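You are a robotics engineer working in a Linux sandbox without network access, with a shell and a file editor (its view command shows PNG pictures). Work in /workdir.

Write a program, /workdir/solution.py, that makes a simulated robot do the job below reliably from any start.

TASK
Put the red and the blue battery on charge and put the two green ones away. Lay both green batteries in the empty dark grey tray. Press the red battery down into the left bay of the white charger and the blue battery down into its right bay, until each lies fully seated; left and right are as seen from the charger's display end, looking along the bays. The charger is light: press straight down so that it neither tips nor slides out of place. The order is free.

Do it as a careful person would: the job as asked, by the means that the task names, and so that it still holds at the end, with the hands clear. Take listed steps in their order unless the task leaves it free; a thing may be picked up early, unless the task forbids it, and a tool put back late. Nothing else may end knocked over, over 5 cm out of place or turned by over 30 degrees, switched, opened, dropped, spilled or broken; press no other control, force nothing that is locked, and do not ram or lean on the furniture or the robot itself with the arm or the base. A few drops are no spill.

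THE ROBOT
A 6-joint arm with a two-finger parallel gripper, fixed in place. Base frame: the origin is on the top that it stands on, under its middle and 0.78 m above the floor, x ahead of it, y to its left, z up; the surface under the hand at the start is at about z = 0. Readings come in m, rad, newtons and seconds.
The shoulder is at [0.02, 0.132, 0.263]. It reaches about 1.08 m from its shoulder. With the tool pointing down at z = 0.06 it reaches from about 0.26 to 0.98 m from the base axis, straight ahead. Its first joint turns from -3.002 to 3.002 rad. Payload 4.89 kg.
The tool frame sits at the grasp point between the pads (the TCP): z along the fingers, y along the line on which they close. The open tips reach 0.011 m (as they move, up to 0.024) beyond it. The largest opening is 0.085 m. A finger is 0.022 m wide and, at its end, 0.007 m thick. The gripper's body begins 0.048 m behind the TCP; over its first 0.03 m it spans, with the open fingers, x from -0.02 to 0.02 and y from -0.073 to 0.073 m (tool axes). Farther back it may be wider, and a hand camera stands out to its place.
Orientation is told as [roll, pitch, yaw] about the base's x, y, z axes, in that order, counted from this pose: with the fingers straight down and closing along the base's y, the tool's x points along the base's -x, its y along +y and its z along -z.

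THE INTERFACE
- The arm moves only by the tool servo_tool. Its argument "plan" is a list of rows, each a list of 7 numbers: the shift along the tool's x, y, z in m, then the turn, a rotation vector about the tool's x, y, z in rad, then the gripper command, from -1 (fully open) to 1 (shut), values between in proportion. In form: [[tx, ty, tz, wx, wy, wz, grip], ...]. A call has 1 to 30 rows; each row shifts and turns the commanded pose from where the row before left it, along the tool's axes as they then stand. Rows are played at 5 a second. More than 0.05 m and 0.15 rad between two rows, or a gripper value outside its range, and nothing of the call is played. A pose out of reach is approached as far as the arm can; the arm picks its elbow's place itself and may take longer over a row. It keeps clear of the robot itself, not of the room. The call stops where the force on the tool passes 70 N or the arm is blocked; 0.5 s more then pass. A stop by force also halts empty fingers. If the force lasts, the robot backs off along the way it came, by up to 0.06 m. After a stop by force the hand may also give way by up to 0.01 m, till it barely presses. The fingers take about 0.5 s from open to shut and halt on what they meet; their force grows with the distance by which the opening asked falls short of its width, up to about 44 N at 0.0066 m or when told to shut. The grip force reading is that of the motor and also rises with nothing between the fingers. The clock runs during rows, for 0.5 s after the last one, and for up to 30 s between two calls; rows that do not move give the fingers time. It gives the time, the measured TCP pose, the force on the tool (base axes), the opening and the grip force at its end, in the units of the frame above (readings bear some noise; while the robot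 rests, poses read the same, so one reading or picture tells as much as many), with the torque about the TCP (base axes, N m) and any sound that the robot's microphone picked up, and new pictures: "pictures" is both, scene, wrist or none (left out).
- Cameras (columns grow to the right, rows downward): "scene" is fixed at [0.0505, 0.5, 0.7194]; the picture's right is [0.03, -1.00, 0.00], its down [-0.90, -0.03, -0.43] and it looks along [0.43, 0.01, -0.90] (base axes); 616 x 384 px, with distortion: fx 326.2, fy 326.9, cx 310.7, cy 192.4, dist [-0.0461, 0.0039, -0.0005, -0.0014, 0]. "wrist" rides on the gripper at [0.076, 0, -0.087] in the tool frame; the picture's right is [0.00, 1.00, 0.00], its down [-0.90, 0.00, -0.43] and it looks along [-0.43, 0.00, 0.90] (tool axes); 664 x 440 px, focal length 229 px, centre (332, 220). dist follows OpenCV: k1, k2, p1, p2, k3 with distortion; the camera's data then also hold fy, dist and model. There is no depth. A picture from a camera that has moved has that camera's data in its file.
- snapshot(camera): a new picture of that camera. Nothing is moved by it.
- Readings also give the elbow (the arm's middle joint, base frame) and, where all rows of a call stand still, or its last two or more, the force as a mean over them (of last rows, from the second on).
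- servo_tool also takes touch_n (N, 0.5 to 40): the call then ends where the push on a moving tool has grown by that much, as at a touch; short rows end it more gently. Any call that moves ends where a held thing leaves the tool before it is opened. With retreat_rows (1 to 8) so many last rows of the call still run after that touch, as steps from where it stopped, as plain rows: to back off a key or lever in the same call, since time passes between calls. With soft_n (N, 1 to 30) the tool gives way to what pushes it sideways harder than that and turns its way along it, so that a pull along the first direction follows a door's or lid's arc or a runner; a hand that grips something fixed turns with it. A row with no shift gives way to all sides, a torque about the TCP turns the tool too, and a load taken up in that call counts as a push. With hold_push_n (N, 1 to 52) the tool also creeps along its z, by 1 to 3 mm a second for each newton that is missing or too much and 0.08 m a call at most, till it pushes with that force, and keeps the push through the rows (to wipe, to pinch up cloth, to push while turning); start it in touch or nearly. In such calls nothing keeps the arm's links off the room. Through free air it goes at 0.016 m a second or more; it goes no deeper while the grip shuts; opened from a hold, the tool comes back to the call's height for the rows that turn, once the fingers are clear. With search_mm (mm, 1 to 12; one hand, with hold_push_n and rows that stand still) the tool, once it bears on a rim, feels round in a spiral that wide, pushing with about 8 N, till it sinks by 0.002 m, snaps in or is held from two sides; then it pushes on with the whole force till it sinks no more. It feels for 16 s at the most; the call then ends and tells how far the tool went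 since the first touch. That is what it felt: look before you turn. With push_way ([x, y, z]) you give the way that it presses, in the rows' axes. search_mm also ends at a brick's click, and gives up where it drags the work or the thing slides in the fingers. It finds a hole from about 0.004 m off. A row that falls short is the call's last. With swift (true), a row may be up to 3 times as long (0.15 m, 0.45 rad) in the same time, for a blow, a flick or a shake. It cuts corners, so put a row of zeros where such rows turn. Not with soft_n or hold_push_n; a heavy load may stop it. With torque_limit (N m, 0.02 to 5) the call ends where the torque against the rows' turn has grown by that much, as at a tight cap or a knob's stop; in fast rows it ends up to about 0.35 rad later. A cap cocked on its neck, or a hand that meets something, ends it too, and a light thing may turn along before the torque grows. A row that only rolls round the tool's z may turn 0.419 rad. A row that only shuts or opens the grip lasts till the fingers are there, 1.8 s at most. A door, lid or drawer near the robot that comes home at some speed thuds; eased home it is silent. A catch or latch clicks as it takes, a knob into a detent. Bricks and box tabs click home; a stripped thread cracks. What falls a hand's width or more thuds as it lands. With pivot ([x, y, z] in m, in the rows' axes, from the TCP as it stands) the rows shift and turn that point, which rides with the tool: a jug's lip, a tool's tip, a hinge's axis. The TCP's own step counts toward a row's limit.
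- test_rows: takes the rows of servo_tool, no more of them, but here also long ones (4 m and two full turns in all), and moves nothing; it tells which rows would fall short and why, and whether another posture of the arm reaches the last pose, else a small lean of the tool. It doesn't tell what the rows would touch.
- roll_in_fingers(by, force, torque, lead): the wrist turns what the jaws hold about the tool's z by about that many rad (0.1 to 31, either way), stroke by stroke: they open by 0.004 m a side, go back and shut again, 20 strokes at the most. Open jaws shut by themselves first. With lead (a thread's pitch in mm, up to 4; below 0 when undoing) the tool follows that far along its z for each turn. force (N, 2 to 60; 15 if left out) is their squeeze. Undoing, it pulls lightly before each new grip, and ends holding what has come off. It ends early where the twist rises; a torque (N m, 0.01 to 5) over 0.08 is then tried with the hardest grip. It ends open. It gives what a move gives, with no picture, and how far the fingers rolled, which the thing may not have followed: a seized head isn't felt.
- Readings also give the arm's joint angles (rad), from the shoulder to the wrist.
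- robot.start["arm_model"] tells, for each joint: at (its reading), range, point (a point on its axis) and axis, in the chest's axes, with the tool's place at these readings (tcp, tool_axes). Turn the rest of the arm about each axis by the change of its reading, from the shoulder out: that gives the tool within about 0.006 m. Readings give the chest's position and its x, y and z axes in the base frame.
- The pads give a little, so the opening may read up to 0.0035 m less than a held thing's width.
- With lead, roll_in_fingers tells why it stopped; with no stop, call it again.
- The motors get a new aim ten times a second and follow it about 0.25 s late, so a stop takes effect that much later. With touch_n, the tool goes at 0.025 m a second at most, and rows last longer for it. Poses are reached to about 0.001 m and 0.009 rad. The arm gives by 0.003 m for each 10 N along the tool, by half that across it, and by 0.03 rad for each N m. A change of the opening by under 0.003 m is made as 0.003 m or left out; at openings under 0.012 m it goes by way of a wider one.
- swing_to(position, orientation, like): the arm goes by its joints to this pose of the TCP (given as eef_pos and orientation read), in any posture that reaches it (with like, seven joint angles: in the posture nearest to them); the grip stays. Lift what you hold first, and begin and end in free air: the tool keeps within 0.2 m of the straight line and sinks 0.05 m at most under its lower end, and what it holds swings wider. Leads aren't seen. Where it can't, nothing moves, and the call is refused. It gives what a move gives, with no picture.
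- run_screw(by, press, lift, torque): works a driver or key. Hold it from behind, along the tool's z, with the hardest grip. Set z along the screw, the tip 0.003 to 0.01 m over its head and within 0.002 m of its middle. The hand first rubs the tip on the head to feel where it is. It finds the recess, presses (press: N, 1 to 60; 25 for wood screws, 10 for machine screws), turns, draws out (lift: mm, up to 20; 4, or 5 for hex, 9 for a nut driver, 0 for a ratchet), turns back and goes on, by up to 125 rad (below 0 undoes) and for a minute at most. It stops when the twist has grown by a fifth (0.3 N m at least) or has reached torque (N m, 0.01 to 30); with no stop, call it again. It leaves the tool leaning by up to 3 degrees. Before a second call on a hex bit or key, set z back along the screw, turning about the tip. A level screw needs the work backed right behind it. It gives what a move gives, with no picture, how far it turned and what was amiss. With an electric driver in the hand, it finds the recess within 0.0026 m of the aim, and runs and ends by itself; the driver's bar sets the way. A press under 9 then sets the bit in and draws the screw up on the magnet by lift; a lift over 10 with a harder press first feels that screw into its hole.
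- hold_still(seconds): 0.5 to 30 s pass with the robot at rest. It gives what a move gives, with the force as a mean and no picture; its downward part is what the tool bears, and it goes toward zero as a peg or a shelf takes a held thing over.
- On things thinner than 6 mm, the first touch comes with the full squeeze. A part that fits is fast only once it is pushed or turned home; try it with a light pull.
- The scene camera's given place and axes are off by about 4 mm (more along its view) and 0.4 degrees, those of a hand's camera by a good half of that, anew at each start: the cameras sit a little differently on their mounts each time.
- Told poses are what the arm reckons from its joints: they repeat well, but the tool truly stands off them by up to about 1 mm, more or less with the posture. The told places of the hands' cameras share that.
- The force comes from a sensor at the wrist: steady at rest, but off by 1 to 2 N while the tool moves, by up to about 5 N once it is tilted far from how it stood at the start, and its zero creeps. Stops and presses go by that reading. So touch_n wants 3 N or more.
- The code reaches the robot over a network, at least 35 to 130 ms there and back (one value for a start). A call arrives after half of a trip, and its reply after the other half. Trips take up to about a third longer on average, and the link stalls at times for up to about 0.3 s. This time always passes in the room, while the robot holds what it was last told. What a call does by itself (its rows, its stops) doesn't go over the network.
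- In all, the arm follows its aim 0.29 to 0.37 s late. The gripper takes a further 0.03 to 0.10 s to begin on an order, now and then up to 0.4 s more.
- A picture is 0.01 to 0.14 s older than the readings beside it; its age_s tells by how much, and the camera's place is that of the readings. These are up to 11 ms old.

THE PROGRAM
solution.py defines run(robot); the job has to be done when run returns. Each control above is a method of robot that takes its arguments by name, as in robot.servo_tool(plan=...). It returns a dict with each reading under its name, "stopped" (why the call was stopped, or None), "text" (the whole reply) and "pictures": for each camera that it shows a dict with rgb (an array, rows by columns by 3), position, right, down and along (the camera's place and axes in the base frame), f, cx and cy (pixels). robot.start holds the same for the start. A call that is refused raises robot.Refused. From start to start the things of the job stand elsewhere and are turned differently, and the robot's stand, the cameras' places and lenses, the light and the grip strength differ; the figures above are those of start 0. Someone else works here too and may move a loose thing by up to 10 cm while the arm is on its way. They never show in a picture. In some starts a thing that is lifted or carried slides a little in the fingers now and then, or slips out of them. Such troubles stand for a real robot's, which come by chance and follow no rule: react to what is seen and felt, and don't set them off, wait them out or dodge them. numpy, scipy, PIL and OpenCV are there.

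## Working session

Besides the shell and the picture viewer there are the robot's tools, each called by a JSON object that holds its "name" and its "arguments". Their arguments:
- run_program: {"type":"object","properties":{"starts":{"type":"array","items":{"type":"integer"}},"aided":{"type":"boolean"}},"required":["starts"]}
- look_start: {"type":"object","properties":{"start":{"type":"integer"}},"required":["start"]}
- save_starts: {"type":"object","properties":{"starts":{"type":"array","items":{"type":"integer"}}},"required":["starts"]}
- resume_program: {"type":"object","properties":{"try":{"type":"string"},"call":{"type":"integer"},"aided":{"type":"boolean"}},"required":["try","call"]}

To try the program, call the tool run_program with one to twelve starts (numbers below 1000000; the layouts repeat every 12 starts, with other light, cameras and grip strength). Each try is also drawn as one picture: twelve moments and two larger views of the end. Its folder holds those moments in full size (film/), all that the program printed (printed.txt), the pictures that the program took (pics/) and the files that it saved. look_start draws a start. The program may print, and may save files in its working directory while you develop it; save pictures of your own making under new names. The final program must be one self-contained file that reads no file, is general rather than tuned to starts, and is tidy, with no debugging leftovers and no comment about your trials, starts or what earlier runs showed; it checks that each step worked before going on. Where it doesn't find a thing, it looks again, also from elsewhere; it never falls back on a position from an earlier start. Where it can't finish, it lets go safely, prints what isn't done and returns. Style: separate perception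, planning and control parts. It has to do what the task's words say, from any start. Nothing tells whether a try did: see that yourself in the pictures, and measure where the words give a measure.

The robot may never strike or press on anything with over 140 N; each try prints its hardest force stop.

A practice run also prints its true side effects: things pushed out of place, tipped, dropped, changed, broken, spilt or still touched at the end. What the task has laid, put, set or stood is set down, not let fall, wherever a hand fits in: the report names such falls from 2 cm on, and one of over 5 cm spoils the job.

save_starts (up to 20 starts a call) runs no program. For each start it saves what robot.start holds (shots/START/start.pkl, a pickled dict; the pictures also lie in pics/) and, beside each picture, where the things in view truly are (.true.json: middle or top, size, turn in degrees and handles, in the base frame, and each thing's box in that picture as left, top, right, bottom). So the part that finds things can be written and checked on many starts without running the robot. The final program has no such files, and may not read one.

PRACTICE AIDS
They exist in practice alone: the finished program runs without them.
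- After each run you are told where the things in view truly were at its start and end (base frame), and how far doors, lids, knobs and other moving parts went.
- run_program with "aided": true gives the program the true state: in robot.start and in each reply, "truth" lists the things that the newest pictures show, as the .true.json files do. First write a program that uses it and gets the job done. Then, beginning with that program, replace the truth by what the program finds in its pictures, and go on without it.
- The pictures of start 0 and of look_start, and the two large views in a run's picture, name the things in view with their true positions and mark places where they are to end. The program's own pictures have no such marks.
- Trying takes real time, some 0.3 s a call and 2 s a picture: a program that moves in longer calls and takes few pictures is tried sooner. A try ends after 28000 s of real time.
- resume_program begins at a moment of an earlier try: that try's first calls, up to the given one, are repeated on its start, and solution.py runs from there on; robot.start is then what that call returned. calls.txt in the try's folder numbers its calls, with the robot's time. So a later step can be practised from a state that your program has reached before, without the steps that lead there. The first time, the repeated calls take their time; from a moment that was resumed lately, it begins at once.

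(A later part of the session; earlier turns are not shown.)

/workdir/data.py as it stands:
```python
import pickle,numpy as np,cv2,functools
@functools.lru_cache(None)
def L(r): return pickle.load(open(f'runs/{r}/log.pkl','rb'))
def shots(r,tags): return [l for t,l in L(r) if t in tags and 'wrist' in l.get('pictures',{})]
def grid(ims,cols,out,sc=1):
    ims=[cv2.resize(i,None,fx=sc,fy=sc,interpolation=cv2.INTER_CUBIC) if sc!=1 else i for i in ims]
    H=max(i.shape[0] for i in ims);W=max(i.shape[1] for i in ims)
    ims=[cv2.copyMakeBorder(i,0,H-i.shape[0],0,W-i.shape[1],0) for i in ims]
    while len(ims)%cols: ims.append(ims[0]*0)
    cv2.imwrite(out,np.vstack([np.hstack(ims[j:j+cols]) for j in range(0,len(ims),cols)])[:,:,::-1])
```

```bash
cd /workdir && cat src/a_head.py src/b_perception.py
```

```text
"""Put the red and the blue battery on charge and lay the two green ones in the tray.

Parts: geometry, perception (pictures to places), planning (places to poses),
control (poses to rows) and the job that ties them together. Units: m, rad, N.
"""
from dataclasses import dataclass, replace
from itertools import combinations, product

import cv2
import numpy as np
from scipy.ndimage import gaussian_filter1d
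from scipy.optimize import least_squares
from scipy.spatial.transform import Rotation

# --------------------------------------------------------------------------------------
# Geometry
# --------------------------------------------------------------------------------------

UP = np.array([0.0, 0.0, 1.0])

# An AA cell; its coloured sleeve is given along the axis, from minus to plus.
CELL_LENGTH = 0.0505
CELL_RADIUS = 0.00725
SLEEVE = {"red": (-0.0241, 0.0140), "blue": (-0.0241, 0.0140), "green": (-0.0252, 0.0136)}
TINT = {"red": (1, -1.1, 0), "blue": (-0.9, 0, 1), "green": (-0.95, 1, 0)}

# The charger, in its own frame: x from the display along the bays, y to the left.
CHARGER_SIZE = (0.108, 0.082)
BAY_FLOOR = 0.020
BAY_RIM = 0.028
BAY = {"red": (0.016, 0.018), "blue": (0.016, -0.018)}
DASHES = np.array([[-0.0273, y, 0.0215] for y in (-0.0204, -0.01155, 0.01215, 0.0210)])

# The tray, in its own frame: x along its long side.
TRAY_SIZE = (0.100, 0.075)
TRAY_INSIDE = (0.090, 0.066)
TRAY_FLOOR = 0.003
TRAY_RIM = 0.014

# The gripper.
MAX_OPENING = 0.085
FINGER_WIDTH = 0.022
FINGER_THICKNESS = 0.008


def heading(yaw):
    return np.array([np.cos(yaw), np.sin(yaw), 0.0])


def bearing(vector):
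    return float(np.arctan2(vector[1], vector[0]))


def wrap(angle, period=2 * np.pi):
    return (angle + period / 2) % period - period / 2


def at_height(point, z):
    return np.array([point[0], point[1], z], float)


def apart(a, b):
    """Distance between two points as seen from above."""
    return float(np.hypot(a[0] - b[0], a[1] - b[1]))


def lattice(xs, ys, z=0.0):
    """Points of a level grid, indexed [y, x]."""
    x, y = np.meshgrid(xs, ys)
    return np.stack([x, y, np.full(x.shape, z)], axis=-1)


@dataclass(eq=False)
class Frame:
    """A thing's place, its turn about the vertical and how sure its sighting is (0 to 1)."""
    origin: np.ndarray
    yaw: float
    likeness: float = 0.0

    @property
    def axes(self):
        return np.array([heading(self.yaw), heading(self.yaw + np.pi / 2), UP])

    def world(self, points):
        return np.asarray(points, float) @ self.axes + self.origin

    def local(self, points):
        return (np.asarray(points, float) - self.origin) @ self.axes.T

    def covers(self, points, size, margin=0.0):
        return np.all(np.abs(self.local(points)[..., :2]) <= np.array(size) / 2 + margin, axis=-1)


@dataclass(eq=False)
class Cell(Frame):
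    """A battery: the origin is its middle and x points to its plus end."""
    colour: str = ""

    @property
    def axis(self):
        """Points on the line from end to end."""
        return self.world(np.outer(np.linspace(-0.5, 0.5, 11), [CELL_LENGTH, 0, 0]))

    @property
    def on_bench(self):
        return self.origin[2] < CELL_RADIUS + 0.001


# --------------------------------------------------------------------------------------
# Perception
# --------------------------------------------------------------------------------------

class View:
    """A picture with its camera; mount is the camera's true shift and turn off its told place."""

    def __init__(self, picture, mount=(0.0,) * 6, opening=None):
        self.picture = picture
        self.rgb = np.asarray(picture["rgb"])
        self.opening = opening
        axes = np.array([picture["right"], picture["down"], picture["along"]], float).T
        self.position = np.asarray(picture["position"], float) + axes @ mount[:3]
        self.axes = axes @ Rotation.from_rotvec(mount[3:]).as_matrix()
        self.focal = np.array([picture["f"], picture.get("fy", picture["f"])], float)
        self.middle = np.array([picture["cx"], picture["cy"]], float)
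        self.dist = np.asarray(picture.get("dist", np.zeros(5)), float)

    def project(self, points):
        q = (np.asarray(points, float) - self.position) @ self.axes
        x, y = np.moveaxis(q[..., :2] / np.maximum(q[..., 2:], 1e-3), -1, 0)
        k1, k2, p1, p2, k3 = self.dist
        r2 = x * x + y * y
        radial = 1 + r2 * (k1 + r2 * (k2 + r2 * k3))
        bent = [x * radial + 2 * p1 * x * y + p2 * (r2 + 2 * x * x),
                y * radial + 2 * p2 * x * y + p1 * (r2 + 2 * y * y)]
        return np.clip(np.stack(bent, axis=-1) * self.focal + self.middle, -1e4, 1e4)

    def on_plane(self, pixels, z):
        """Where the rays of these pixels meet the level plane at height z."""
        flat = (np.asarray(pixels, float).reshape(-1, 1, 2) - self.middle) / self.focal
        flat = cv2.undistortPoints(flat, np.eye(3), self.dist).reshape(-1, 2)
        rays = np.column_stack([flat, np.ones(len(flat))]) @ self.axes.T
        return self.position + rays * (z - self.position[2]) / np.minimum(rays[:, 2:], -1e-3)

    def sees(self, points):
        """Whether the points lie in the picture and are not behind the robot's own hand."""
        pixels = self.project(points)
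        inside = np.all((pixels >= 0) & (pixels <= np.array(self.rgb.shape[1::-1]) - 1), axis=-1)
        if self.opening is None:
            return inside
        x, y = np.moveaxis((pixels - self.middle) / self.focal, -1, 0)
        between_fingers = (np.abs(x) < 3.6 * self.opening) & (y < 0.6)
        above_fingers = y < 0.05 + self.opening + 0.55 * np.maximum(np.abs(x) - 4.6 * self.opening - 0.1, 0)
        return inside & (above_fingers | between_fingers)

    def colours(self, points):
        """The picture's colours at a grid of points."""
        pixels = self.project(points).astype(np.float32)
        return cv2.remap(self.rgb, pixels, None, cv2.INTER_LINEAR).astype(np.float32)


def looks(rgb, kind):
    """Mask of the colours of that kind; ratios keep it steady in shade."""
    r, g, b = np.moveaxis(rgb.astype(np.float32) + 3, -1, 0)
    if kind == "red":
        return r > 2.1 * np.maximum(g, b) + 7
    if kind == "blue":
        return (b > 1.12 * r + 5) & (b > 0.95 * g)
    if kind == "green":
        return (g > 1.25 * r) & (g > 1.15 * b) & (g > 32)
    if kind == "wood":
        return (r > 1.15 * g) & (r < 1.8 * g) & (g > 1.22 * b) & (r > 36)
    if kind == "pale":
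        return (b > 0.6 * r) & (b < 1.25 * r) & (g < 1.15 * r) & (g > 50)
    if kind == "lit":
        return (g > 100) & (g > r + 30) & (g > b + 25)
    raise ValueError(kind)


def blobs(mask, min_area):
    """The pixels (column, row) of each connected patch of a mask."""
    count, labels, stats, _ = cv2.connectedComponentsWithStats(mask.astype(np.uint8))
    for k in range(1, count):
        x, y, w, h, area = stats[k]
        if area >= min_area:
            yield np.argwhere(labels[y:y + h, x:x + w] == k)[:, ::-1] + [x, y]


def runs(values, gap):
    """Rising values, split wherever they jump by more than gap."""
    return np.split(values, np.flatnonzero(np.diff(values) > gap) + 1)


def dash_pixels(view, charger):
    """Exact pixels of the display's four lit dashes, from a rough place of the charger."""
    found = []
    for pair in (DASHES[:2], DASHES[2:]):
        middle = pair.mean(axis=0)
        for half_x, half_y, exact in ((0.009, 0.014, False), (0.005, 0.011, False), (0.004, 0.0105, True)):
            patch = middle + lattice(np.linspace(-half_x, half_x, 41), np.linspace(-half_y, half_y, 106))
            r, g, b = np.moveaxis(view.colours(charger.world(patch)), -1, 0)
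            weight = np.maximum(g - 50 if exact else g - np.maximum(r, b) - 30, 0)
            if weight.mean() < 0.3:
                return None
            middle = np.average(patch.reshape(-1, 3), axis=0, weights=weight.ravel())
        for half in (patch[..., 1] < middle[1], patch[..., 1] >= middle[1]):
            found.append(np.average(patch[half], axis=0, weights=weight[half] + 1e-9))
    return view.project(charger.world(found))


def charger_likeness(view, charger):
    """Share of the charger's white body and black display that shows where it should."""
    along, across = np.linspace(-0.045, 0.045, 10), np.linspace(-0.025, 0.025, 10)
    body = np.concatenate([lattice(along, [-0.036, 0.036], BAY_FLOOR),
                           lattice([-0.050, -0.017], across, BAY_FLOOR).transpose(1, 0, 2)])
    white = view.colours(charger.world(body))
    display = view.colours(charger.world(lattice([-0.0345], across, BAY_FLOOR)))
    return looks(white, "pale").mean() * (display[..., 0] < 0.6 * np.median(white[..., 0])).mean()


def find_charger(view):
    """The charger's frame, from the lit dashes in a black display on a white body, or None."""
    darkest_near = cv2.erode(view.rgb.max(axis=2), np.ones((5, 5), np.uint8))
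    spots = [view.on_plane(blob.mean(axis=0), DASHES[0, 2])[0]
             for blob in blobs(looks(view.rgb, "lit"), 1)
             if darkest_near[blob[:, 1], blob[:, 0]].min() < 50]
    guesses = []
    for a, b in combinations(spots, 2):
        if 0.020 < apart(a, b) < 0.046:
            for yaw in (bearing(b - a) + np.pi / 2, bearing(b - a) - np.pi / 2):
                guesses.append(Frame(at_height((a + b) / 2, 0) - DASHES[0, 0] * heading(yaw), yaw))
    guess = max(guesses, key=lambda frame: charger_likeness(view, frame), default=None)
    if guess is None or charger_likeness(view, guess) < 0.55:
        return None
    pixels = dash_pixels(view, guess)
    if pixels is None:
        return None
    dashes = view.on_plane(pixels, DASHES[0, 2])
    yaw = bearing(dashes[2:].mean(axis=0) - dashes[:2].mean(axis=0)) - np.pi / 2
    origin = Frame(dashes.mean(axis=0), yaw).world(-DASHES.mean(axis=0))
    return Frame(origin, yaw, charger_likeness(view, guess))


def fit_mount(views):
    """The hand camera's true mount, from views of the charger; None if the views disagree."""
    chargers = [find_charger(view) for view in views]
    seen = [dash_pixels(view, charger) if charger else None for view, charger in zip(views, chargers)]
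    if any(pixels is None for pixels in seen):
        return None

    def misses(x):
        charger = Frame(chargers[0].origin + [x[6], x[7], 0], chargers[0].yaw + x[8])
        return np.ravel([View(view.picture, x[:6]).project(charger.world(DASHES)) - pixels
                         for view, pixels in zip(views, seen)])

    usual = np.array([0.002, 0.002, 0.004, 0.005, 0.005, 0.005])
    fit = least_squares(lambda x: np.r_[misses(x) / 0.15, x[:6] / usual], np.zeros(9), x_scale=1e-3)
    return fit.x[:6] if np.abs(misses(fit.x)).max() < 1.0 and np.all(np.abs(fit.x[:6]) < 5 * usual) else None


def best_dark_box(view, middle, reach, step, yaws):
    """The best tray-sized dark box with a lighter border within reach of a point."""
    half = int(0.075 / step)
    span = np.arange(-reach - half * step, reach + half * step, step)
    points = lattice(middle[0] + span, middle[1] + span, TRAY_RIM)
    rgb, seen = view.colours(points), view.sees(points)
    wood = looks(rgb, "wood") & seen
    best = Frame(at_height(middle, 0), 0.0)
    if not wood.any():
        return best
    dark = ~wood & (rgb.max(axis=2) < 0.65 * np.median(rgb[wood][:, 0])) | looks(rgb, "green")
    light = np.select([~seen, wood, ~dark], [0.5, 1.0, 0.4]).astype(np.float32)
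    dark = np.where(seen, dark, 0.4).astype(np.float32)
    kernel = lattice(*[np.arange(-half, half + 1) * step] * 2)
    for yaw in yaws:
        box = Frame(np.zeros(3), yaw)
        inner = box.covers(kernel, TRAY_SIZE)
        border = box.covers(kernel, TRAY_SIZE, 5 * step) & ~box.covers(kernel, TRAY_SIZE, 2 * step - 0.002)
        filled = cv2.filter2D(dark, -1, inner / inner.sum())
        framed = cv2.filter2D(light, -1, border / border.sum())
        score = (filled ** 2 * framed)[half:-half, half:-half]
        row, column = np.unravel_index(score.argmax(), score.shape)
        if score.max() > best.likeness:
            best = Frame(at_height(points[row + half, column + half], 0), yaw, likeness=score.max())
    return best


def find_tray(view, near):
    """The tray's frame if it shows around a point, or None."""
    rough = best_dark_box(view, near, 0.25, 0.003, np.radians(np.arange(0, 180, 7.5)))
    if rough.likeness < 0.55:
        return None
    fine = best_dark_box(view, rough.origin, 0.012, 0.001, rough.yaw + np.radians(np.arange(-8, 9)))
    return Frame(fine.origin, fine.yaw, likeness=rough.likeness)


def tray_still_there(view, tray):
    """Whether no bare wood shows in the part of the tray's place that is in view."""
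    points = tray.world(lattice(np.linspace(-0.046, 0.046, 47), np.linspace(-0.034, 0.034, 35), TRAY_RIM))
    seen = view.sees(points)
    return seen.any() and looks(view.colours(points), "wood")[seen].mean() < 0.15


def lies_in(cell, tray):
    return tray.covers(cell.axis, TRAY_SIZE, 0.003).all()


def leans_on(cell, tray):
    return tray.covers(cell.axis, TRAY_SIZE, -0.003).any() and not lies_in(cell, tray)


def sleeve_line(view, cell):
    """Correct a cell's line from the sides of its sleeve: (cell, the sleeve's width), or None."""
    low, high = SLEEVE[cell.colour]
    offsets = np.linspace(-0.014, 0.014, 113)
    across = np.cross(heading(cell.yaw), cell.origin - view.position)
    across /= np.linalg.norm(across)
    middles, widths = [], []
    for stations in (low + np.linspace(0.003, 0.012, 10), high - np.linspace(0.003, 0.012, 10)):
        line = cell.origin + stations[:, None] * heading(cell.yaw)
        share = looks(view.colours(line[:, None] + offsets[:, None] * across), cell.colour).mean(axis=0)
        inside = offsets[share > 0.25]
        if len(inside) == 0:
            return None
        left, right = min(runs(inside, 0.004), key=lambda run: abs(run.mean()))[[0, -1]]
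        # Where a twin lies right beside the cell, only the outer side tells.
        if right - left > 0.019 and right == offsets[-1]:
            right = left + 2 * CELL_RADIUS
        elif right - left > 0.019 and left == offsets[0]:
            left = right - 2 * CELL_RADIUS
        middle = line.mean(axis=0) + (left + right) / 2 * across
        middles.append(view.on_plane(view.project(middle), cell.origin[2])[0])
        widths.append(right - left)
    yaw = bearing(middles[1] - middles[0])
    origin = np.mean(middles, axis=0) - (low + high) / 2 * heading(yaw)
    return Cell(origin, yaw, colour=cell.colour), float(np.mean(widths))


def skin_colours(view, cell, stations):
    """Colours on the side of a cell that faces the camera, indexed [around, along]."""
    toward = cell.local(view.position)
    angles = np.arctan2(toward[1], toward[2]) + np.linspace(-0.7, 0.7, 15)
    ring = CELL_RADIUS * np.column_stack([0 * angles, np.sin(angles), np.cos(angles)])
    return view.colours(cell.world(ring[:, None] + np.outer(stations, [1, 0, 0])))


def sleeve_ends(view, cell, gap=0.012):
    """Where the sleeve begins and ends along the cell's axis, across print or shade up to gap."""
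    step = 0.0001
    stations = np.arange(-0.055, 0.045, step)
    rgb = skin_colours(view, cell, stations)
    inside = np.flatnonzero(looks(rgb, cell.colour).mean(axis=0) > 0.35)
    if len(inside) == 0:
        return None
    inside = max(runs(inside, gap / step), key=len)
    if np.ptp(inside) * step > 0.055:
        inside = max(runs(inside, 0.002 / step), key=len)  # it had run on into a twin
    slope = gaussian_filter1d(np.median(rgb @ TINT[cell.colour], axis=0), 0.0004 / step, order=1)
    ends = []
    for index, sign in ((inside[0], 1), (inside[-1], -1)):
        near = np.abs(stations - stations[index]) < 0.0015
        ends.append(stations[near][np.argmax(sign * slope[near])])
    return np.array(ends)


def fit_sleeve(view, guess):
    """Fit a cell at the guess's height to the picture: (cell, sleeve length, width), or None."""
    cell = guess
    for _ in range(3):
        line = sleeve_line(view, cell)
        ends = sleeve_ends(view, line[0]) if line else None
        if ends is None:
            return None
        cell, width = line
        cell.origin = cell.world([ends.mean() - np.mean(SLEEVE[cell.colour]), 0, 0])
    return cell, ends[1] - ends[0], width


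def box_sleeve(points, colour):
    """The cell whose sleeve is the least box around level points: (cell, length, width)."""
    middle, sides, degrees = cv2.minAreaRect(1000 * points[:, :2].astype(np.float32))
    box = Frame(at_height(np.array(middle) / 1000, points[0, 2]), np.radians(degrees + 90 * np.argmax(sides)))
    cell = Cell(box.world([-np.mean(SLEEVE[colour]), 0, 0]), box.yaw, colour=colour)
    return cell, max(sides) / 1000, min(sides) / 1000


def sleeve_patches(view, colour):
    """Rough cells on the bench for the patches of that colour as big as a sleeve, or two side by side."""
    size = int(np.clip(0.0035 * view.focal[0] / view.position[2], 2, 7)) | 1
    mask = cv2.morphologyEx(looks(view.rgb, colour).astype(np.uint8), cv2.MORPH_CLOSE,
                            np.ones((size, size), np.uint8))
    for blob in blobs(mask, 8):
        cell, length, width = box_sleeve(view.on_plane(blob, CELL_RADIUS), colour)
        if 0.024 < length < 0.070 and 0.005 < width < 0.038:
            spare = width / 2 - CELL_RADIUS
            for aside in (-spare, spare) if width > 0.025 else (0,):
                yield replace(cell, origin=cell.world([0, aside, 0]))


def judge_cell(view, cell, length, width):
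    """Turn a fitted cell so that x points to its pale cap, and rate how like a cell it is."""
    middle = np.mean(SLEEVE[cell.colour])
    beyond = length / 2 + np.linspace(0.002, 0.008, 7)
    caps = [skin_colours(view, cell, middle + way * beyond) for way in (1, -1)]
    plus = int(np.argmax([np.mean(rgb[..., 2] / (rgb[..., 0] + 25)) for rgb in caps]))
    sleeve = middle + np.linspace(-length / 2, length / 2, 30)
    filled = looks(skin_colours(view, cell, sleeve), cell.colour).mean()
    sides = view.colours(cell.world(lattice(sleeve, np.outer([1, -1], np.linspace(0.012, 0.017, 4)))))
    alone = (looks(sides, "wood") | looks(sides, "pale")).mean()
    whole = view.sees(cell.world(lattice(middle + np.array([-1, 0, 1]) * beyond[-1], [-0.005, 0.005]))).all()
    shape = (np.interp(length, [0.028, 0.035, 0.048, 0.054], [0, 1, 1, 0])
             * np.interp(width, [0.005, 0.009, 0.018, 0.021], [0, 1, 1, 0])
             * np.interp(filled, [0.45, 0.68], [0, 1]))
    likeness = whole * shape * (looks(caps[plus], "pale").mean() + alone) / 2
    return Cell(cell.world([2 * middle * plus, 0, 0]), cell.yaw + np.pi * plus, likeness, cell.colour)


def find_cells(view, colour):
    """The cells of that colour in a picture, placed as if they lay on the bench."""
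    fits = [fit_sleeve(view, guess) for guess in sleeve_patches(view, colour)]
    cells = [judge_cell(view, *fit) for fit in fits if fit]
    return [cell for cell in cells if cell.likeness > 0.33]


def with_height(view, cell, tray):
    """A cell seen from above, at the height that the tray's rim or its apparent size tells."""
    if tray and leans_on(cell, tray):
        return replace(cell, origin=view.on_plane(view.project(cell.origin), TRAY_RIM + 0.002)[0])
    ends = sleeve_ends(view, cell)
    if ends is None:
        return cell
    nearer = 1 - np.ptp(SLEEVE[cell.colour]) / np.ptp(ends)
    rise = nearer * (view.position - cell.origin - CELL_RADIUS * UP)
    return replace(cell, origin=cell.origin + rise) if rise[2] > 0.006 else cell


def held_cell(view, expected):
    """Where a cell is between the fingers, plus end away from the camera; None if it is askew.

    A slide along the cell moves both ends of its sleeve alike. If they differ it has sunk
    or tipped, and the end under the camera is then the truer one.
    """
    ends = sleeve_ends(view, expected, gap=0.03)
    if ends is None:
        return None
    near, far = ends - SLEEVE[expected.colour]
    if abs(near - far) > 0.0025 or abs(near) > 0.006:
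        return None
    slide = (near + far) / 2 if abs(near - far) < 0.0008 else near
    return replace(expected, origin=expected.world([slide, 0, 0]))


def cell_at_bay(view, charger, bay):
    """The red or blue cell that lies in or along a bay, or None."""
    for colour in BAY:
        seat = Cell(charger.world([*BAY[bay], BAY_FLOOR + CELL_RADIUS]), charger.yaw, colour=colour)
        fit = fit_sleeve(view, seat)
        if fit and fit[1] > 0.028:
            along, aside, _ = np.abs(seat.local(fit[0].origin))
            if along < 0.013 and aside < 0.005 and abs(wrap(fit[0].yaw - seat.yaw)) < 0.25:
                return fit[0]
    return None


def pair_in_tray(view, tray):
    """Both green cells, parted by the best straight cut; None if too little green shows in the tray."""
    step = 0.0005
    sleeve = np.array([np.ptp(SLEEVE["green"]), 2 * CELL_RADIUS])
    xs, ys = (np.arange(-side / 2, side / 2, step) for side in TRAY_SIZE)
    points = tray.world(lattice(xs, ys, TRAY_FLOOR + CELL_RADIUS))
    green = looks(view.colours(points), "green").astype(np.uint8)
    green = cv2.morphologyEx(cv2.medianBlur(green, 5), cv2.MORPH_CLOSE, np.ones((11, 11), np.uint8))
    points = points[cv2.morphologyEx(green, cv2.MORPH_OPEN, np.ones((7, 7), np.uint8)) > 0]
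    if len(points) * step ** 2 < 1.5 * sleeve.prod():
        return None
    cuts = []
    for yaw in np.radians(np.arange(0, 180, 10)):
        slices = np.array_split(points[np.argsort(points @ heading(yaw))], 11)
        cuts += [[box_sleeve(np.concatenate(part), "green") for part in (slices[:k], slices[k + 1:])]
                 for k in range(3, 8)]
    best = min(cuts, key=lambda boxes: sum(np.abs(box[1:] - sleeve).sum() for box in boxes))
    return [judge_cell(view, *box) for box in best]


class Room:
    """How far each point around a place is from the nearest obstacle (below 0 inside one)."""

    def __init__(self, frame, reach, step, is_free):
        self.frame, self.reach, self.step = frame, reach, step
        span = np.arange(-reach, reach + step / 2, step)
        self.points = frame.world(lattice(span, span))
        free = cv2.medianBlur(is_free(self.points).astype(np.uint8), 5)
        self.distance = step * np.clip(cv2.distanceTransform(free, cv2.DIST_L2, 5)
                                       - cv2.distanceTransform(1 - free, cv2.DIST_L2, 5), -999, 999)

    def least(self, outlines):
        """The least room along each outline, given in the frame's own x and y."""
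        index = np.rint((outlines[..., :2] + self.reach) / self.step).astype(int)
        index = np.clip(index, 0, len(self.distance) - 1)
        return self.distance[index[..., 1], index[..., 0]].min(axis=-1)


def room_around_cell(view, cell):
    def is_free(points):
        own = cell.covers(points, (CELL_LENGTH + 0.003, 2 * CELL_RADIUS), 0.002)
        return looks(view.colours(points), "wood") | own
    return Room(Frame(at_height(cell.origin, 0), cell.yaw), 0.05, 0.0005, is_free)


def room_in_tray(view, tray):
    def is_free(points):
        rgb = view.colours(points)
        green = looks(rgb, "green")
        by_green = cv2.dilate(green.astype(np.uint8), np.ones((25, 25), np.uint8)) > 0
        cap = by_green & (rgb[..., 1] > 0.75 * np.median(rgb[green][:, 1])) if green.any() else green
        return tray.covers(points, TRAY_INSIDE) & ~green & ~cap
    return Room(Frame(at_height(tray.origin, TRAY_FLOOR + CELL_RADIUS), tray.yaw), 0.07, 0.001, is_free)


def room_on_bench(view, near, reach, step):
    def is_free(points):
        return looks(view.colours(points), "wood") & view.sees(points)
    return Room(Frame(at_height(near, 0), 0.0), reach, step, is_free)
```

```bash
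cd /workdir && cat src/c_planning.py src/d_control.py
```

```text
# --------------------------------------------------------------------------------------
# Planning
# --------------------------------------------------------------------------------------

REACH = (0.32, 0.95)
CAMERA_BEHIND = 0.076

# Heights of the TCP.
SURVEY_Z = 0.19
CLEAR_Z = 0.15
LOOK_Z = 0.09
OVER_CHARGER_Z = 0.068
OVER_BENCH_Z = 0.056


@dataclass(eq=False)
class Grasp:
    """Where the TCP goes in the cell's frame, and whether the pads take its ends or its sides."""
    offset: np.ndarray
    by_ends: bool
    opening: float
    merit: float

    @property
    def width(self):
        return CELL_LENGTH if self.by_ends else 2 * CELL_RADIUS


def tips_below_tcp(opening):
    """The fingers swing on an arc, so their tips sink as they shut."""
    return 0.0243 - 2.4 * (opening - 0.011) ** 2


def within_reach(point):
    radius = apart(point, (0, 0))
    return at_height(point * np.clip(radius, *REACH) / radius, point[2])


def camera_over(point, yaw, z):
    """The place of the TCP that puts the hand's camera straight above a point."""
    return within_reach(at_height(point + CAMERA_BEHIND * heading(yaw), z))


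def calibration_poses(point, yaw):
    """Positions and yaws that show a point from opposite sides, both steeply and aslant."""
    return [(at_height(point + ahead * heading(yaw + turn), z), yaw + turn) for turn, ahead, z in
            ((1.6, 0.043, 0.07), (1.6, -0.02, 0.07), (0, 0.03, 0.09), (-1.6, -0.02, 0.07), (-1.6, 0.043, 0.07))]


def gatherings(things):
    """The middles of the groups that sightings form, the weightiest group first."""
    while things:
        groups = [[other for other in things if apart(other.origin, thing.origin) < 0.25] for thing in things]
        group = max(groups, key=lambda members: sum(member.likeness ** 3 for member in members))
        yield np.mean([member.origin for member in group], axis=0)
        things = [thing for thing in things if thing not in group]


def plan_grasps(room):
    """The ways to take a cell, the one that leaves the fingers most room first."""
    finger = lattice(np.linspace(-0.5, 0.5, 12) * FINGER_WIDTH, [0, FINGER_THICKNESS]).reshape(-1, 3)
    kinds = [(False, shift) for shift in (0, -0.01, 0.01, -0.02, 0.02)]
    kinds += [(True, shift) for shift in (0, -0.006, 0.006)]
    grasps = []
    for by_ends, shift in kinds:
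        half = CELL_LENGTH / 2 if by_ends else CELL_RADIUS
        order = [1, 0, 2] if by_ends else [0, 1, 2]
        options = []
        for left, right in product((0.007, 0.004, 0.002), repeat=2):
            fingers = np.concatenate([finger + [shift, half + left, 0],
                                      finger * [1, -1, 1] + [shift, -half - right, 0]])
            merit = min(room.least(fingers[:, order]), left, right, 0.004) + 0.02 * (left + right)
            merit -= 0.1 * abs(shift) + 0.003 * by_ends
            offset = np.array([shift, (left - right) / 2, 0])[order]
            options.append(Grasp(offset, by_ends, 2 * half + left + right, merit))
        grasps.append(max(options, key=lambda grasp: grasp.merit))
    return sorted(grasps, key=lambda grasp: -grasp.merit)


def grasps_by_feel():
    """The ways to try on a cell that lies on another thing, where pictures don't tell the room."""
    kinds = ((False, 0, 0), (True, 0, 0.007), (True, 0, 0), (False, -0.016, 0), (False, 0.012, 0))
    return [Grasp(np.array([shift, 0.0, rise]), by_ends, 0.068 if by_ends else 0.026, 0.0)
            for by_ends, shift, rise in kinds]


def grasp_yaws(cell, grasp):
    """The hand's yaws for a grasp: the camera on the free side, a charger cell's plus end ahead."""
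    if grasp.by_ends:
        return [cell.yaw + way * np.pi / 2 for way in (1, -1) if way * grasp.offset[1] <= 0]
    return [cell.yaw] if cell.colour in BAY else [cell.yaw, cell.yaw + np.pi]


def grasp_height(cell, grasp):
    """The TCP's height over the cell's axis; a cell for the charger must stand out under the tips."""
    return tips_below_tcp(grasp.width) - (0.0045 if cell.on_bench and cell.colour in BAY else 0.0055)


def plan_tray_place(room):
    """The place in the tray that leaves a cell and the fingers room, off to one side."""
    body = lattice(np.linspace(-0.5, 0.5, 18) * CELL_LENGTH, [-CELL_RADIUS, 0, CELL_RADIUS])
    fingers = lattice(np.linspace(-0.5, 0.5, 8) * FINGER_WIDTH,
                      np.array([-1, 1]) * (CELL_RADIUS + FINGER_THICKNESS + 0.0025))
    outline = np.concatenate([body.reshape(-1, 3), fingers.reshape(-1, 3)])
    spots = lattice(np.linspace(-0.028, 0.028, 57), np.linspace(-0.016, 0.016, 17)).reshape(-1, 3)
    options = []
    for yaw in np.radians(np.arange(0, 180, 10)):
        merit = np.minimum(room.least(spots[:, None] + Frame(np.zeros(3), yaw).world(outline)), 0.0045)
        merit += 0.02 * (np.abs(spots[:, 0]) - np.abs(spots[:, 1])) + 0.0005 * np.sin(yaw)
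        options.append((merit.max(), Frame(room.frame.world(spots[merit.argmax()]), room.frame.yaw + yaw)))
    return max(options, key=lambda option: option[0])[1]


def plan_free_spot(room):
    """A spot with room for a cell and the fingers, as near to the room's middle as may be."""
    merit = np.minimum(room.distance, 0.045) - 0.1 * np.linalg.norm(room.points - room.frame.origin, axis=-1)
    return room.points[np.unravel_index(merit.argmax(), merit.shape)]


def carry_height(start, goal, charger):
    """The lowest height that takes a cell over everything on a straight way."""
    passes_charger = charger.covers(np.linspace(start, goal, 30), CHARGER_SIZE, 0.035).any()
    return OVER_CHARGER_Z if passes_charger else OVER_BENCH_Z


# --------------------------------------------------------------------------------------
# Control
# --------------------------------------------------------------------------------------

class Mishap(Exception):
    """A step did not come off; the job looks again and goes on from what it sees."""


class Arm:
    """Moves the upright hand, always reckoning from its measured pose."""

    ROW_TIME = 0.2
    ROW_TURN = 0.14
    MAX_ROWS = 30
    TOUCH = 4.0
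    WRIST_PLAY = 0.012  # smaller errors of angle are left alone, or the wrist hunts
    GIVE = 0.00045  # metres of command for each newton

    def __init__(self, robot):
        self.robot = robot
        self.reply = robot.start
        self.grip = -1.0
        self.holding = False
        model = robot.start["arm_model"]
        self.base_axis = np.array(model["point"][0])
        self.arm_offset = np.dot(np.array(model["tcp"]) - self.base_axis, model["axis"][1])
        self.wrist_limit = model["range"][-1][1] - 0.04

    @property
    def position(self):
        return np.array(self.reply["eef_pos"], float)

    @property
    def yaw(self):
        return self.reply["orientation"][2]

    @property
    def opening(self):
        return self.reply["opening"]

    def turn_range(self, position):
        """The least and the greatest change of yaw that the wrist allows at a position."""
        def base_angle(point):
            return bearing(point - self.base_axis) - np.arcsin(self.arm_offset / apart(point, self.base_axis))
        wrist = self.reply["joint angles"][-1] + wrap(base_angle(position) - base_angle(self.position))
        return wrist - self.wrist_limit, wrist + self.wrist_limit

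    def turn_to(self, position, yaws):
        """The shortest allowed turn that comes nearest to one of these yaws."""
        wanted = np.array([wrap(yaw - self.yaw) + laps * 2 * np.pi for yaw in yaws for laps in (-1, 0, 1)])
        allowed = np.clip(wanted, *self.turn_range(position))
        return allowed[np.argmin(np.abs(wanted) + 1000 * np.abs(wanted - allowed))]

    def play(self, steps, **options):
        """Play rows at the present grip; returns whether a touch ended them."""
        rows = [[*map(float, step), self.grip] for step in steps]
        for first in range(0, len(rows), self.MAX_ROWS):
            try:
                self.reply = self.robot.servo_tool(plan=rows[first:first + self.MAX_ROWS], **options)
            except self.robot.Refused as refusal:
                raise Mishap(f"a move was refused ({refusal})") from refusal
            stopped = self.reply["stopped"]
            if self.holding and (self.opening < 0.007 or "left the tool" in (stopped or "")):
                self.holding = False
                raise Mishap("the battery slipped out of the fingers")
            if stopped and "as much as was asked" in stopped:
                return True
            if stopped:
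                raise Mishap(f"the arm was {stopped}")
        return False

    def move(self, position, yaws=None, speed=0.2, feel=False):
        """Go straight to a position and to one of the yaws; returns whether it felt a touch."""
        way = position - self.position
        roll, pitch, yaw = self.reply["orientation"]
        turn = np.array([-roll, -pitch, self.turn_to(position, yaws or [yaw])])
        turn[np.abs(turn) < self.WRIST_PLAY] = 0
        count = 1 + int(max(np.linalg.norm(way) / (speed * self.ROW_TIME), np.linalg.norm(turn) / self.ROW_TURN))
        angles = np.linspace([-turn[0], -turn[1], yaw], [0, 0, yaw + turn[2]], count + 1)
        tool = Rotation.from_euler("xyz", angles) * Rotation.from_euler("y", np.pi)
        steps = np.hstack([tool[:-1].inv().apply(way / count), (tool[:-1].inv() * tool[1:]).as_rotvec()])
        return self.play(steps, **({"touch_n": self.TOUCH} if feel else {}))

    def lower_to(self, z, speed):
        return self.move(at_height(self.position, z), speed=speed, feel=True)

    def rise_to(self, z, speed=0.1):
        if self.position[2] < z - 0.002:
            self.move(at_height(self.position, z), speed=speed)

    def open_to(self, opening):
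        self.holding = False
        self.grip = float(np.clip(1 - 2 * opening / MAX_OPENING, -1, 1))
        self.play(np.zeros((2, 6)))

    def shut_on(self, width):
        """Shut the fingers; returns whether they hold something of that width."""
        self.open_to(0.0)
        self.holding = width - 0.004 < self.opening < width + 0.001
        return self.holding

    def press(self, force):
        """Push straight down from a touch and ease off again; returns the height it pushed to."""
        start = self.position
        pushed = np.zeros(3)
        for _ in range(14):
            felt = np.array(self.reply["force"])
            if felt[2] >= force:
                break
            straighten = 0.6 * (start - self.position + self.GIVE * felt / 2)
            step = at_height(straighten, -min(0.003, self.GIVE * (force + 2 - felt[2])))
            self.move(self.position + step, speed=0.01)
            pushed += step
        reached, height = self.reply["force"][2], self.position[2]
        self.move(self.position - pushed, speed=0.012)
        if reached < force:
            raise Mishap("the press met no firm seat")
        return height

    def picture(self):
        """The hand camera's picture, taken at rest."""
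        self.play(np.zeros((1, 6)), pictures="wrist")
        return self.reply["pictures"]["wrist"]
```

```bash
cd /workdir && cat src/e_job.py
```

```text
# --------------------------------------------------------------------------------------
# Looking: takes the hand's camera to where perception can find things
# --------------------------------------------------------------------------------------

class Scout:
    """Finds the things of the job and keeps what was last seen of the charger and the tray."""

    def __init__(self, arm, pictures):
        self.arm = arm
        self.home = arm.position
        self.mount = np.zeros(6)
        self.first_views = [View(pictures["scene"]), View(pictures["wrist"], opening=arm.opening)]
        self.middle = None
        self.charger = None
        self.tray = None
        self.last_place = {}

    def look(self):
        picture = self.arm.picture()
        return View(picture, self.mount, self.arm.opening)

    def look_from(self, position, yaw):
        self.arm.rise_to(min(position[2], LOOK_Z))
        self.arm.open_to(MAX_OPENING)
        self.arm.move(within_reach(position), [yaw])
        return self.look()

    def look_down_on(self, point):
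        low, high = self.arm.turn_range(camera_over(point, self.arm.yaw, LOOK_Z))
        yaw = self.arm.yaw + np.clip(0, low + 0.1, high - 0.1)
        return self.look_from(camera_over(point, yaw, LOOK_Z), yaw)

    def look_around(self, positions):
        """Wide views to all sides from each of these positions."""
        for position in positions:
            yaws = self.arm.yaw + np.mean(self.arm.turn_range(position)) + np.array([-2.1, 0, 2.1])
            for yaw in yaws[np.argsort(np.abs(yaws - self.arm.yaw))]:
                yield self.look_from(position, yaw)

    def first_sightings(self):
        things = [find_charger(view) for view in self.first_views]
        things += [cell for view in self.first_views for colour in SLEEVE for cell in find_cells(view, colour)]
        return [thing for thing in things if thing and thing.likeness > 0.65]

    def lookouts(self):
        """Positions to seek the charger from: over things of the job, at home, over bare bench."""
        visited = []
        for _ in range(7):
            rooms = [room_on_bench(view, view.position, 0.7, 0.01) for view in self.first_views]
            bare = [spot for room in rooms for spot in room.points[room.distance > 0.1][::9]]
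            bare.sort(key=lambda spot: apart(spot, self.arm.position))
            positions = [at_height(spot, SURVEY_Z) for spot in gatherings(self.first_sightings())]
            positions += [self.home] + [at_height(spot, SURVEY_Z) for spot in bare]
            for position in map(within_reach, positions):
                if all(apart(position, other) > 0.2 for other in visited):
                    visited.append(position)
                    yield position
                    break

    def find_work_area(self):
        for view in self.look_around(self.lookouts()):
            self.first_views.append(view)
            self.charger = find_charger(view)
            if self.charger:
                before_display = self.charger.world([-0.1, 0, 0])
                nearby = [thing.origin for thing in self.first_sightings()
                          if apart(thing.origin, before_display) < 0.35]
                self.middle = np.mean(nearby + [before_display] * (1 + len(nearby)), axis=0)
                return
        raise Mishap("the charger was not found")

    def calibrate(self):
        """Find the hand camera's true mount from views of the charger's display from all round."""
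        for _ in range(3):
            self.locate_charger()
            display = self.charger.world(DASHES.mean(axis=0))
            centred = self.arm.yaw + np.mean(self.arm.turn_range(display))
            mount = fit_mount([self.look_from(*pose) for pose in calibration_poses(display, centred)])
            if mount is not None:
                self.mount = mount
                return
        raise Mishap("the views of the charger did not agree")

    def settle_on(self, place, find):
        """Look down on a thing till it shows twice in the same place: (thing, view), or None."""
        moved = np.inf
        for count in range(15):
            view = self.look() if moved < 0.01 else self.look_down_on(place)
            thing = find(view, place)
            if thing is None:
                return None
            moved, place = apart(thing.origin, place), thing.origin
            if count and moved < 0.001:
                return thing, view
        return None

    def locate(self, name, last_place, find):
        """Seek a thing at its last place, then all over the work area; measure it from above."""
        found = last_place is not None and self.settle_on(last_place, find)
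        if found:
            return found
        area = Frame(at_height(self.middle, SURVEY_Z), self.charger.yaw)
        positions = area.world([[0, 0, 0], [-0.14, 0, 0], [0, 0.14, 0], [0, -0.14, 0]])
        for view in self.look_around(map(within_reach, positions)):
            thing = find(view, self.middle if last_place is None else last_place)
            found = thing and self.settle_on(thing.origin, find)
            if found:
                return found
        raise Mishap(f"the {name} was not found")

    def locate_charger(self):
        self.charger, view = self.locate("charger", self.charger.origin, lambda view, _: find_charger(view))
        return view

    def locate_tray(self):
        self.tray, view = self.locate("tray", self.tray.origin if self.tray else None, find_tray)
        return view

    def locate_cell(self, colour):
        """A cell of that colour that is still to be dealt with, and the view from above it."""
        def find(view, near):
            cells = [cell for cell in find_cells(view, colour) if colour in BAY or not lies_in(cell, self.tray)]
            return max(cells, key=lambda cell: cell.likeness - 2 * apart(cell.origin, near), default=None)

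        cell, view = self.locate(f"{colour} battery", self.last_place.get(colour), find)
        self.last_place[colour] = cell.origin
        return with_height(view, cell, self.tray), view


# --------------------------------------------------------------------------------------
# The job
# --------------------------------------------------------------------------------------

SEATING_FORCE = 26.0
BEDDING_FORCE = 9.0
ROUNDS = 10


class Job:
    """Takes the steps, checks each one and repeats what did not come off."""

    def __init__(self, robot):
        self.arm = Arm(robot)
        self.scout = Scout(self.arm, robot.start["pictures"])
        self.carried = None  # the cell that was last grasped, in the hand's frame
        self.finished = set()  # the colours that were felt to be in place

    @property
    def hand(self):
        return Frame(self.arm.position, self.arm.yaw)

    def take(self, cell, grasp):
        """Grasp and lift a cell; False if it has moved meanwhile or the fingers get no hold."""
        arm = self.arm
        middle = cell.world(grasp.offset)
        arm.rise_to(LOOK_Z)
        arm.move(at_height(middle, LOOK_Z), grasp_yaws(cell, grasp))
        arm.open_to(grasp.opening)
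        arm.move(middle + 0.05 * UP, speed=0.025, feel=True)
        line = sleeve_line(self.scout.look(), cell)
        if line is None or apart(line[0].origin, cell.origin) > (0.0035 if cell.on_bench else 0.008):
            return False
        if arm.move(middle + grasp_height(cell, grasp) * UP, speed=0.02, feel=True):
            under_axis = cell.origin[2] - (arm.position[2] - tips_below_tcp(grasp.opening))
            if under_axis < (0.002 if cell.on_bench else -0.005):
                return False
            sinking = tips_below_tcp(grasp.width) - tips_below_tcp(grasp.opening)
            arm.move(arm.position + (sinking + 0.0005) * UP)
        if not arm.shut_on(grasp.width):
            self.let_go()
            return False
        self.carried = replace(cell, origin=self.hand.local(cell.origin) * [1, 0, 1])
        arm.rise_to(arm.position[2] + 0.02, speed=0.05)
        return True

    def pick(self, colour):
        """End with a cell of that colour held level by its sides, shifting it first if need be."""
        misses, before = 0, None
        for _ in range(8):
            cell, view = self.scout.locate_cell(colour)
            misses = misses + 1 if before and apart(before.origin, cell.origin) < 0.003 else 0
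            before = cell
            grasps = plan_grasps(room_around_cell(view, cell)) if cell.on_bench else grasps_by_feel()
            grasp = grasps[misses % len(grasps)]
            if self.take(cell, grasp):
                if cell.on_bench and not grasp.by_ends and abs(grasp.offset[0]) < 0.012:
                    return
                self.set_aside()
        raise Mishap(f"the {colour} battery could not be grasped")

    def carry(self, place, yaws=None):
        z = max(carry_height(self.arm.position, place, self.scout.charger), self.arm.position[2])
        self.arm.rise_to(z, speed=0.05)
        self.arm.move(at_height(place, z), yaws, speed=0.1)

    def set_down(self, floor):
        """Lower the held cell till it touches; returns the TCP's height for a cell on that floor."""
        resting = floor + CELL_RADIUS - self.carried.origin[2]
        self.arm.lower_to(resting - 0.012, speed=0.012)
        return resting

    def let_go(self):
        self.arm.open_to(self.arm.opening + 0.006)
        self.arm.rise_to(OVER_CHARGER_Z, speed=0.06)

    def set_aside(self):
        """Lay the held cell on bare bench, where it can be grasped anew."""
        middle = self.scout.middle
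        self.carry(camera_over(middle, self.arm.yaw, 0))
        self.carry(plan_free_spot(room_on_bench(self.scout.look(), middle, 0.12, 0.002)))
        self.set_down(0.0)
        self.let_go()
        self.scout.last_place[self.carried.colour] = self.arm.position

    def take_out(self, cell):
        """Remove a cell that lies wrongly in the charger or the tray."""
        if any(self.take(cell, grasp) for grasp in grasps_by_feel()):
            self.set_aside()

    def feel_top(self, place, yaws, floor):
        """Touch a cell with the shut fingertips; returns how far it stands above that floor."""
        flat = floor + 2 * CELL_RADIUS + tips_below_tcp(0.0)
        self.arm.rise_to(LOOK_Z)
        self.arm.move(at_height(place, LOOK_Z), yaws)
        self.arm.open_to(0.0)
        if not self.arm.move(at_height(place, flat + 0.012), speed=0.025, feel=True):
            self.arm.move(at_height(place, flat - 0.005), speed=0.008, feel=True)
        return self.arm.position[2] - flat

    def way_to_bay(self, colour):
        """The level shift that brings the held cell over its bay, from one picture of both."""
        view = self.scout.look()
        charger = find_charger(view)
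        if charger is None or apart(charger.origin, self.scout.charger.origin) > 0.008:
            raise Mishap("the charger is no longer where it was")
        self.scout.charger = charger
        cell = held_cell(view, Cell(self.hand.world(self.carried.origin), self.hand.yaw, colour=colour))
        if cell is None:
            raise Mishap(f"the {colour} battery sits askew in the fingers")
        return at_height(charger.world([*BAY[colour], 0]) - cell.origin, 0)

    def lay_in_bay(self, colour):
        """Lower the held cell till the fingertips meet the bay's rim, which shows that it is in."""
        arm, charger = self.arm, self.scout.charger
        along, aside = BAY[colour]
        self.carry(charger.world([-0.095, aside, 0]), [charger.yaw])
        self.carry(charger.world([along - self.carried.origin[0], aside, 0]))
        tips_on_rim = BAY_RIM + tips_below_tcp(2 * CELL_RADIUS)
        for bias in (0, 0.0009, -0.0009, 0):
            arm.rise_to(OVER_CHARGER_Z, speed=0.04)
            for height in (0.011, 0.0075, 0.0045):
                goal = arm.position + self.way_to_bay(colour) + bias * heading(charger.yaw)
                if arm.move(at_height(goal, tips_on_rim + height), [self.scout.charger.yaw], 0.008, feel=True):
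                    break
            else:
                arm.lower_to(tips_on_rim - 0.005, speed=0.005)
            if arm.position[2] < tips_on_rim + 0.0019:
                break
        self.let_go()

    def centre_in_bay(self, colour):
        """Nudge a cell that rests on an end wall into its bay, from both its ends."""
        arm, charger = self.arm, self.scout.charger
        place = charger.world([*BAY[colour], BAY_RIM + 0.002 + tips_below_tcp(CELL_LENGTH)])
        arm.rise_to(LOOK_Z)
        arm.open_to(MAX_OPENING)
        arm.move(at_height(place, LOOK_Z), [charger.yaw + np.pi / 2, charger.yaw - np.pi / 2])
        if not any(arm.move(goal, speed=0.02, feel=True) for goal in (place + 0.01 * UP, place)):
            for spare in (0.02, 0.01, 0.004, 0):
                arm.open_to(CELL_LENGTH + spare)
        self.let_go()

    def press_home(self, colour):
        """Press a cell straight down with the shut fingertips, once it feels level in its bay."""
        for _ in range(3):
            view = self.scout.locate_charger()
            charger = self.scout.charger
            cell = cell_at_bay(view, charger, colour)
            if cell is None or cell.colour != colour:
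                raise Mishap(f"the {colour} battery does not show in its bay")
            proud = self.feel_top(charger.world([*BAY[colour], 0]), [charger.yaw, charger.yaw + np.pi], BAY_FLOOR)
            if abs(proud) < 0.002:
                touched = self.arm.position[2]
                if abs(self.arm.press(SEATING_FORCE) - touched) < 0.002:
                    self.finished.add(colour)
                    return
            elif proud > 0:
                self.centre_in_bay(colour)
        self.take_out(cell)

    def charge(self, colour):
        """Bring that cell into its bay and press it home; True if nothing was left to do."""
        try:
            view = self.scout.locate_charger()
        except Mishap:
            if colour not in self.finished:
                self.pick(colour)  # a cell that has slipped may hide the charger's display
            raise
        cell = cell_at_bay(view, self.scout.charger, colour)
        if cell and cell.colour == colour and colour in self.finished:
            return True
        self.finished.discard(colour)
        if cell and cell.colour != colour:
            self.take_out(cell)
            return False
        if cell is None:
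            self.pick(colour)
            self.lay_in_bay(colour)
        self.press_home(colour)
        return False

    def lay_in_tray(self, place):
        """Carry the held cell end first over the rim, so that it can't roll off it, and set it down."""
        yaw = self.arm.yaw + self.arm.turn_to(place.origin, [place.yaw, place.yaw + np.pi])
        entries = place.world([[-0.07, 0, 0], [0.07, 0, 0]])
        self.carry(min(entries, key=lambda entry: apart(entry, self.arm.position)), [yaw])
        self.carry(place.origin - self.carried.origin[0] * heading(yaw), [yaw])
        if not tray_still_there(self.scout.look(), self.scout.tray):
            raise Mishap("the tray is no longer where it was")
        resting = self.set_down(TRAY_FLOOR)
        if self.arm.position[2] > resting + 0.012 or self.arm.press(BEDDING_FORCE) > resting + 0.0075:
            raise Mishap("the green battery did not come down to the tray's floor")
        self.let_go()
        del self.scout.last_place["green"]

    def bed_in_tray(self, cells):
        """Feel that the cells lie flat on the tray's floor, and settle them there."""
        for cell in cells:
            proud = self.feel_top(cell.origin, [cell.yaw, cell.yaw + np.pi], TRAY_FLOOR)
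            if proud > 0.003:
                return self.take_out(replace(cell, origin=cell.origin + proud * UP))
            if proud < -0.003:
                raise Mishap("no green battery was felt where one showed")
            self.arm.press(BEDDING_FORCE)
        self.finished.add("green")

    def put_away(self):
        """Bring both green cells into the tray; True if nothing was left to do."""
        for _ in range(4):
            view = self.scout.locate_tray()
            tray = self.scout.tray
            leaning = [cell for cell in find_cells(view, "green") if leans_on(cell, tray)]
            pair = None if leaning else pair_in_tray(view, tray)
            if pair and "green" in self.finished:
                return True
            self.finished.discard("green")
            if leaning:
                self.take_out(with_height(view, leaning[0], tray))
            elif pair:
                self.bed_in_tray(pair)
                break
            else:
                place = plan_tray_place(room_in_tray(view, tray))
                self.pick("green")
                self.lay_in_tray(place)
        return False

    def prepare(self):
        self.scout.find_work_area()
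        self.scout.calibrate()
        return True

    def attempt(self, step, *arguments):
        """Take a step; after a mishap, put down what is held and get the hand clear."""
        self.carried = None
        try:
            return step(*arguments)
        except Mishap as mishap:
            print(f"Setback: {mishap}.")
        for put_down in (self.set_aside, lambda: self.set_down(0.0), None):
            try:
                if self.arm.holding and put_down:
                    put_down()
                self.let_go()
                break
            except Mishap as mishap:
                print(f"Setback: {mishap}.")
        if self.carried:
            self.scout.last_place[self.carried.colour] = self.arm.position
        return False

    def run(self):
        if self.attempt(self.prepare) or self.attempt(self.prepare):
            steps = [(self.charge, "red"), (self.charge, "blue"), (self.put_away,)]
            for _ in range(ROUNDS):
                if all([self.attempt(*step) for step in steps]):
                    break
        self.attempt(self.arm.rise_to, CLEAR_Z)
        goals = {"red": "the red battery pressed into the left bay",
                 "blue": "the blue battery pressed into the right bay",
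                 "green": "both green batteries laid in the tray"}
        for colour, goal in goals.items():
            print(f"{'Done' if colour in self.finished else 'NOT done'}: {goal}.")


def run(robot):
    Job(robot).run()
```

```bash
cd /workdir && ls runs | tail -14 && ls runs/021_start16 && cat runs/021_start16/printed.txt && cat dev.py && cat wrap.py
```

```text
020_start1
020_start7
021_start12
021_start13
021_start14
021_start15
021_start16
021_start17
021_start18
021_start19
021_start20
021_start21
021_start22
021_start23
calls.txt
film
film.png
log.pkl
pics
printed.txt
solution.py
trace.txt
Done: the red battery pressed into the left bay.
Done: the blue battery pressed into the right bay.
Done: both green batteries laid in the tray.
import glob,pickle,json
for f in sorted(glob.glob('/workdir/src/[a-d]_*.py')): exec(compile(open(f).read(),f,'exec'))
from data import *
BA=pickle.load(open('v/ba.pkl','rb'))
def tcells(T):
    out=[];k=0
    for t in T:
        if t['name']=='aa battery': out.append(Cell(np.array(t['centre']),np.radians(t['yaw']+180),colour=('red','blue')[k])); k+=1
        if t['name']=='rechargeable battery': out.append(Cell(np.array(t['centre']),np.radians(t['yaw']+90),colour='green'))
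    return out
def tcharger(T):
    b=[t for t in T if t['name'].endswith('charger bay')]; y=np.radians(b[0]['yaw']+90)
    return Frame(at_height(np.mean([t['top'] for t in b],0),0)-.016*heading(y),y)
def ttray(T):
    t=[t for t in T if t['name']=='battery tray' and 'top' in t][0]; return Frame(at_height(t['top'],0),np.radians(t['yaw']))
def S(i):
    s=pickle.load(open(f'shots/{i}/start.pkl','rb')); s['truth']=json.load(open(f'shots/{i}/pics/000_wrist.true.json'))['things']; return s


_plain_run = run
def run(robot):
    import pickle, time
    log=[('start',robot.start)]; stack=[]; out=open('trace.txt','w')
    np.set_printoptions(precision=4,suppress=True,linewidth=200)
    def short(x):
        if isinstance(x,(View,)): return 'view'
        if isinstance(x,Frame): return '%s(%s %.0f L%.2f)'%(getattr(x,'colour','F'),x.origin,np.degrees(wrap(x.yaw)),x.likeness)
        if isinstance(x,(tuple,list)): return '('+', '.join(map(short,x))+')'
        if isinstance(x,float): return '%.4f'%x
        return getattr(x,'__name__',None) or str(x)
    def traced(name,f):
        def g(self,*a,**k):
            print(' '*len(stack)+'>',name,short(a),file=out); stack.append(name)
            try: r=f(self,*a,**k)
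            except Exception as e:
                print(' '*len(stack)+'!',name,repr(e),file=out); raise
            finally: stack.pop()
            if r is not None: print(' '*len(stack)+'<',name,short(r),file=out)
            return r
        return g
    for C in (Job,Scout):
      for n,f in list(vars(C).items()):
        if callable(f) and n[0]!='_' and not n.startswith(('look','first','attempt','run','settle')) and n!='locate': setattr(C,n,traced(n,f))
    Arm.press=traced('press',Arm.press)
    fm=fit_mount
    def fm2(v):
        m=fm(v); print('MOUNT',m,file=out); robot.start['mount']=m; return m
    globals()['fit_mount']=fm2
    class R:
        start=robot.start; Refused=robot.Refused
        def __getattr__(s,n): return getattr(robot,n)
        def servo_tool(s,**k):
            l=robot.servo_tool(**k); log.append(('/'.join(stack),l))
            print(' '*len(stack)+'#%d t%.0f'%(len(log)-1,l['time_s']),l['eef_pos'],l['orientation'],'F',l['force'],'op',l['opening'],'PIC' if k.get('pictures') else '',(l['stopped'] or '')[:50],file=out)
            return l
    try: _plain_run(R())
    finally:
        out.close(); pickle.dump(log,open('log.pkl','wb'))
```

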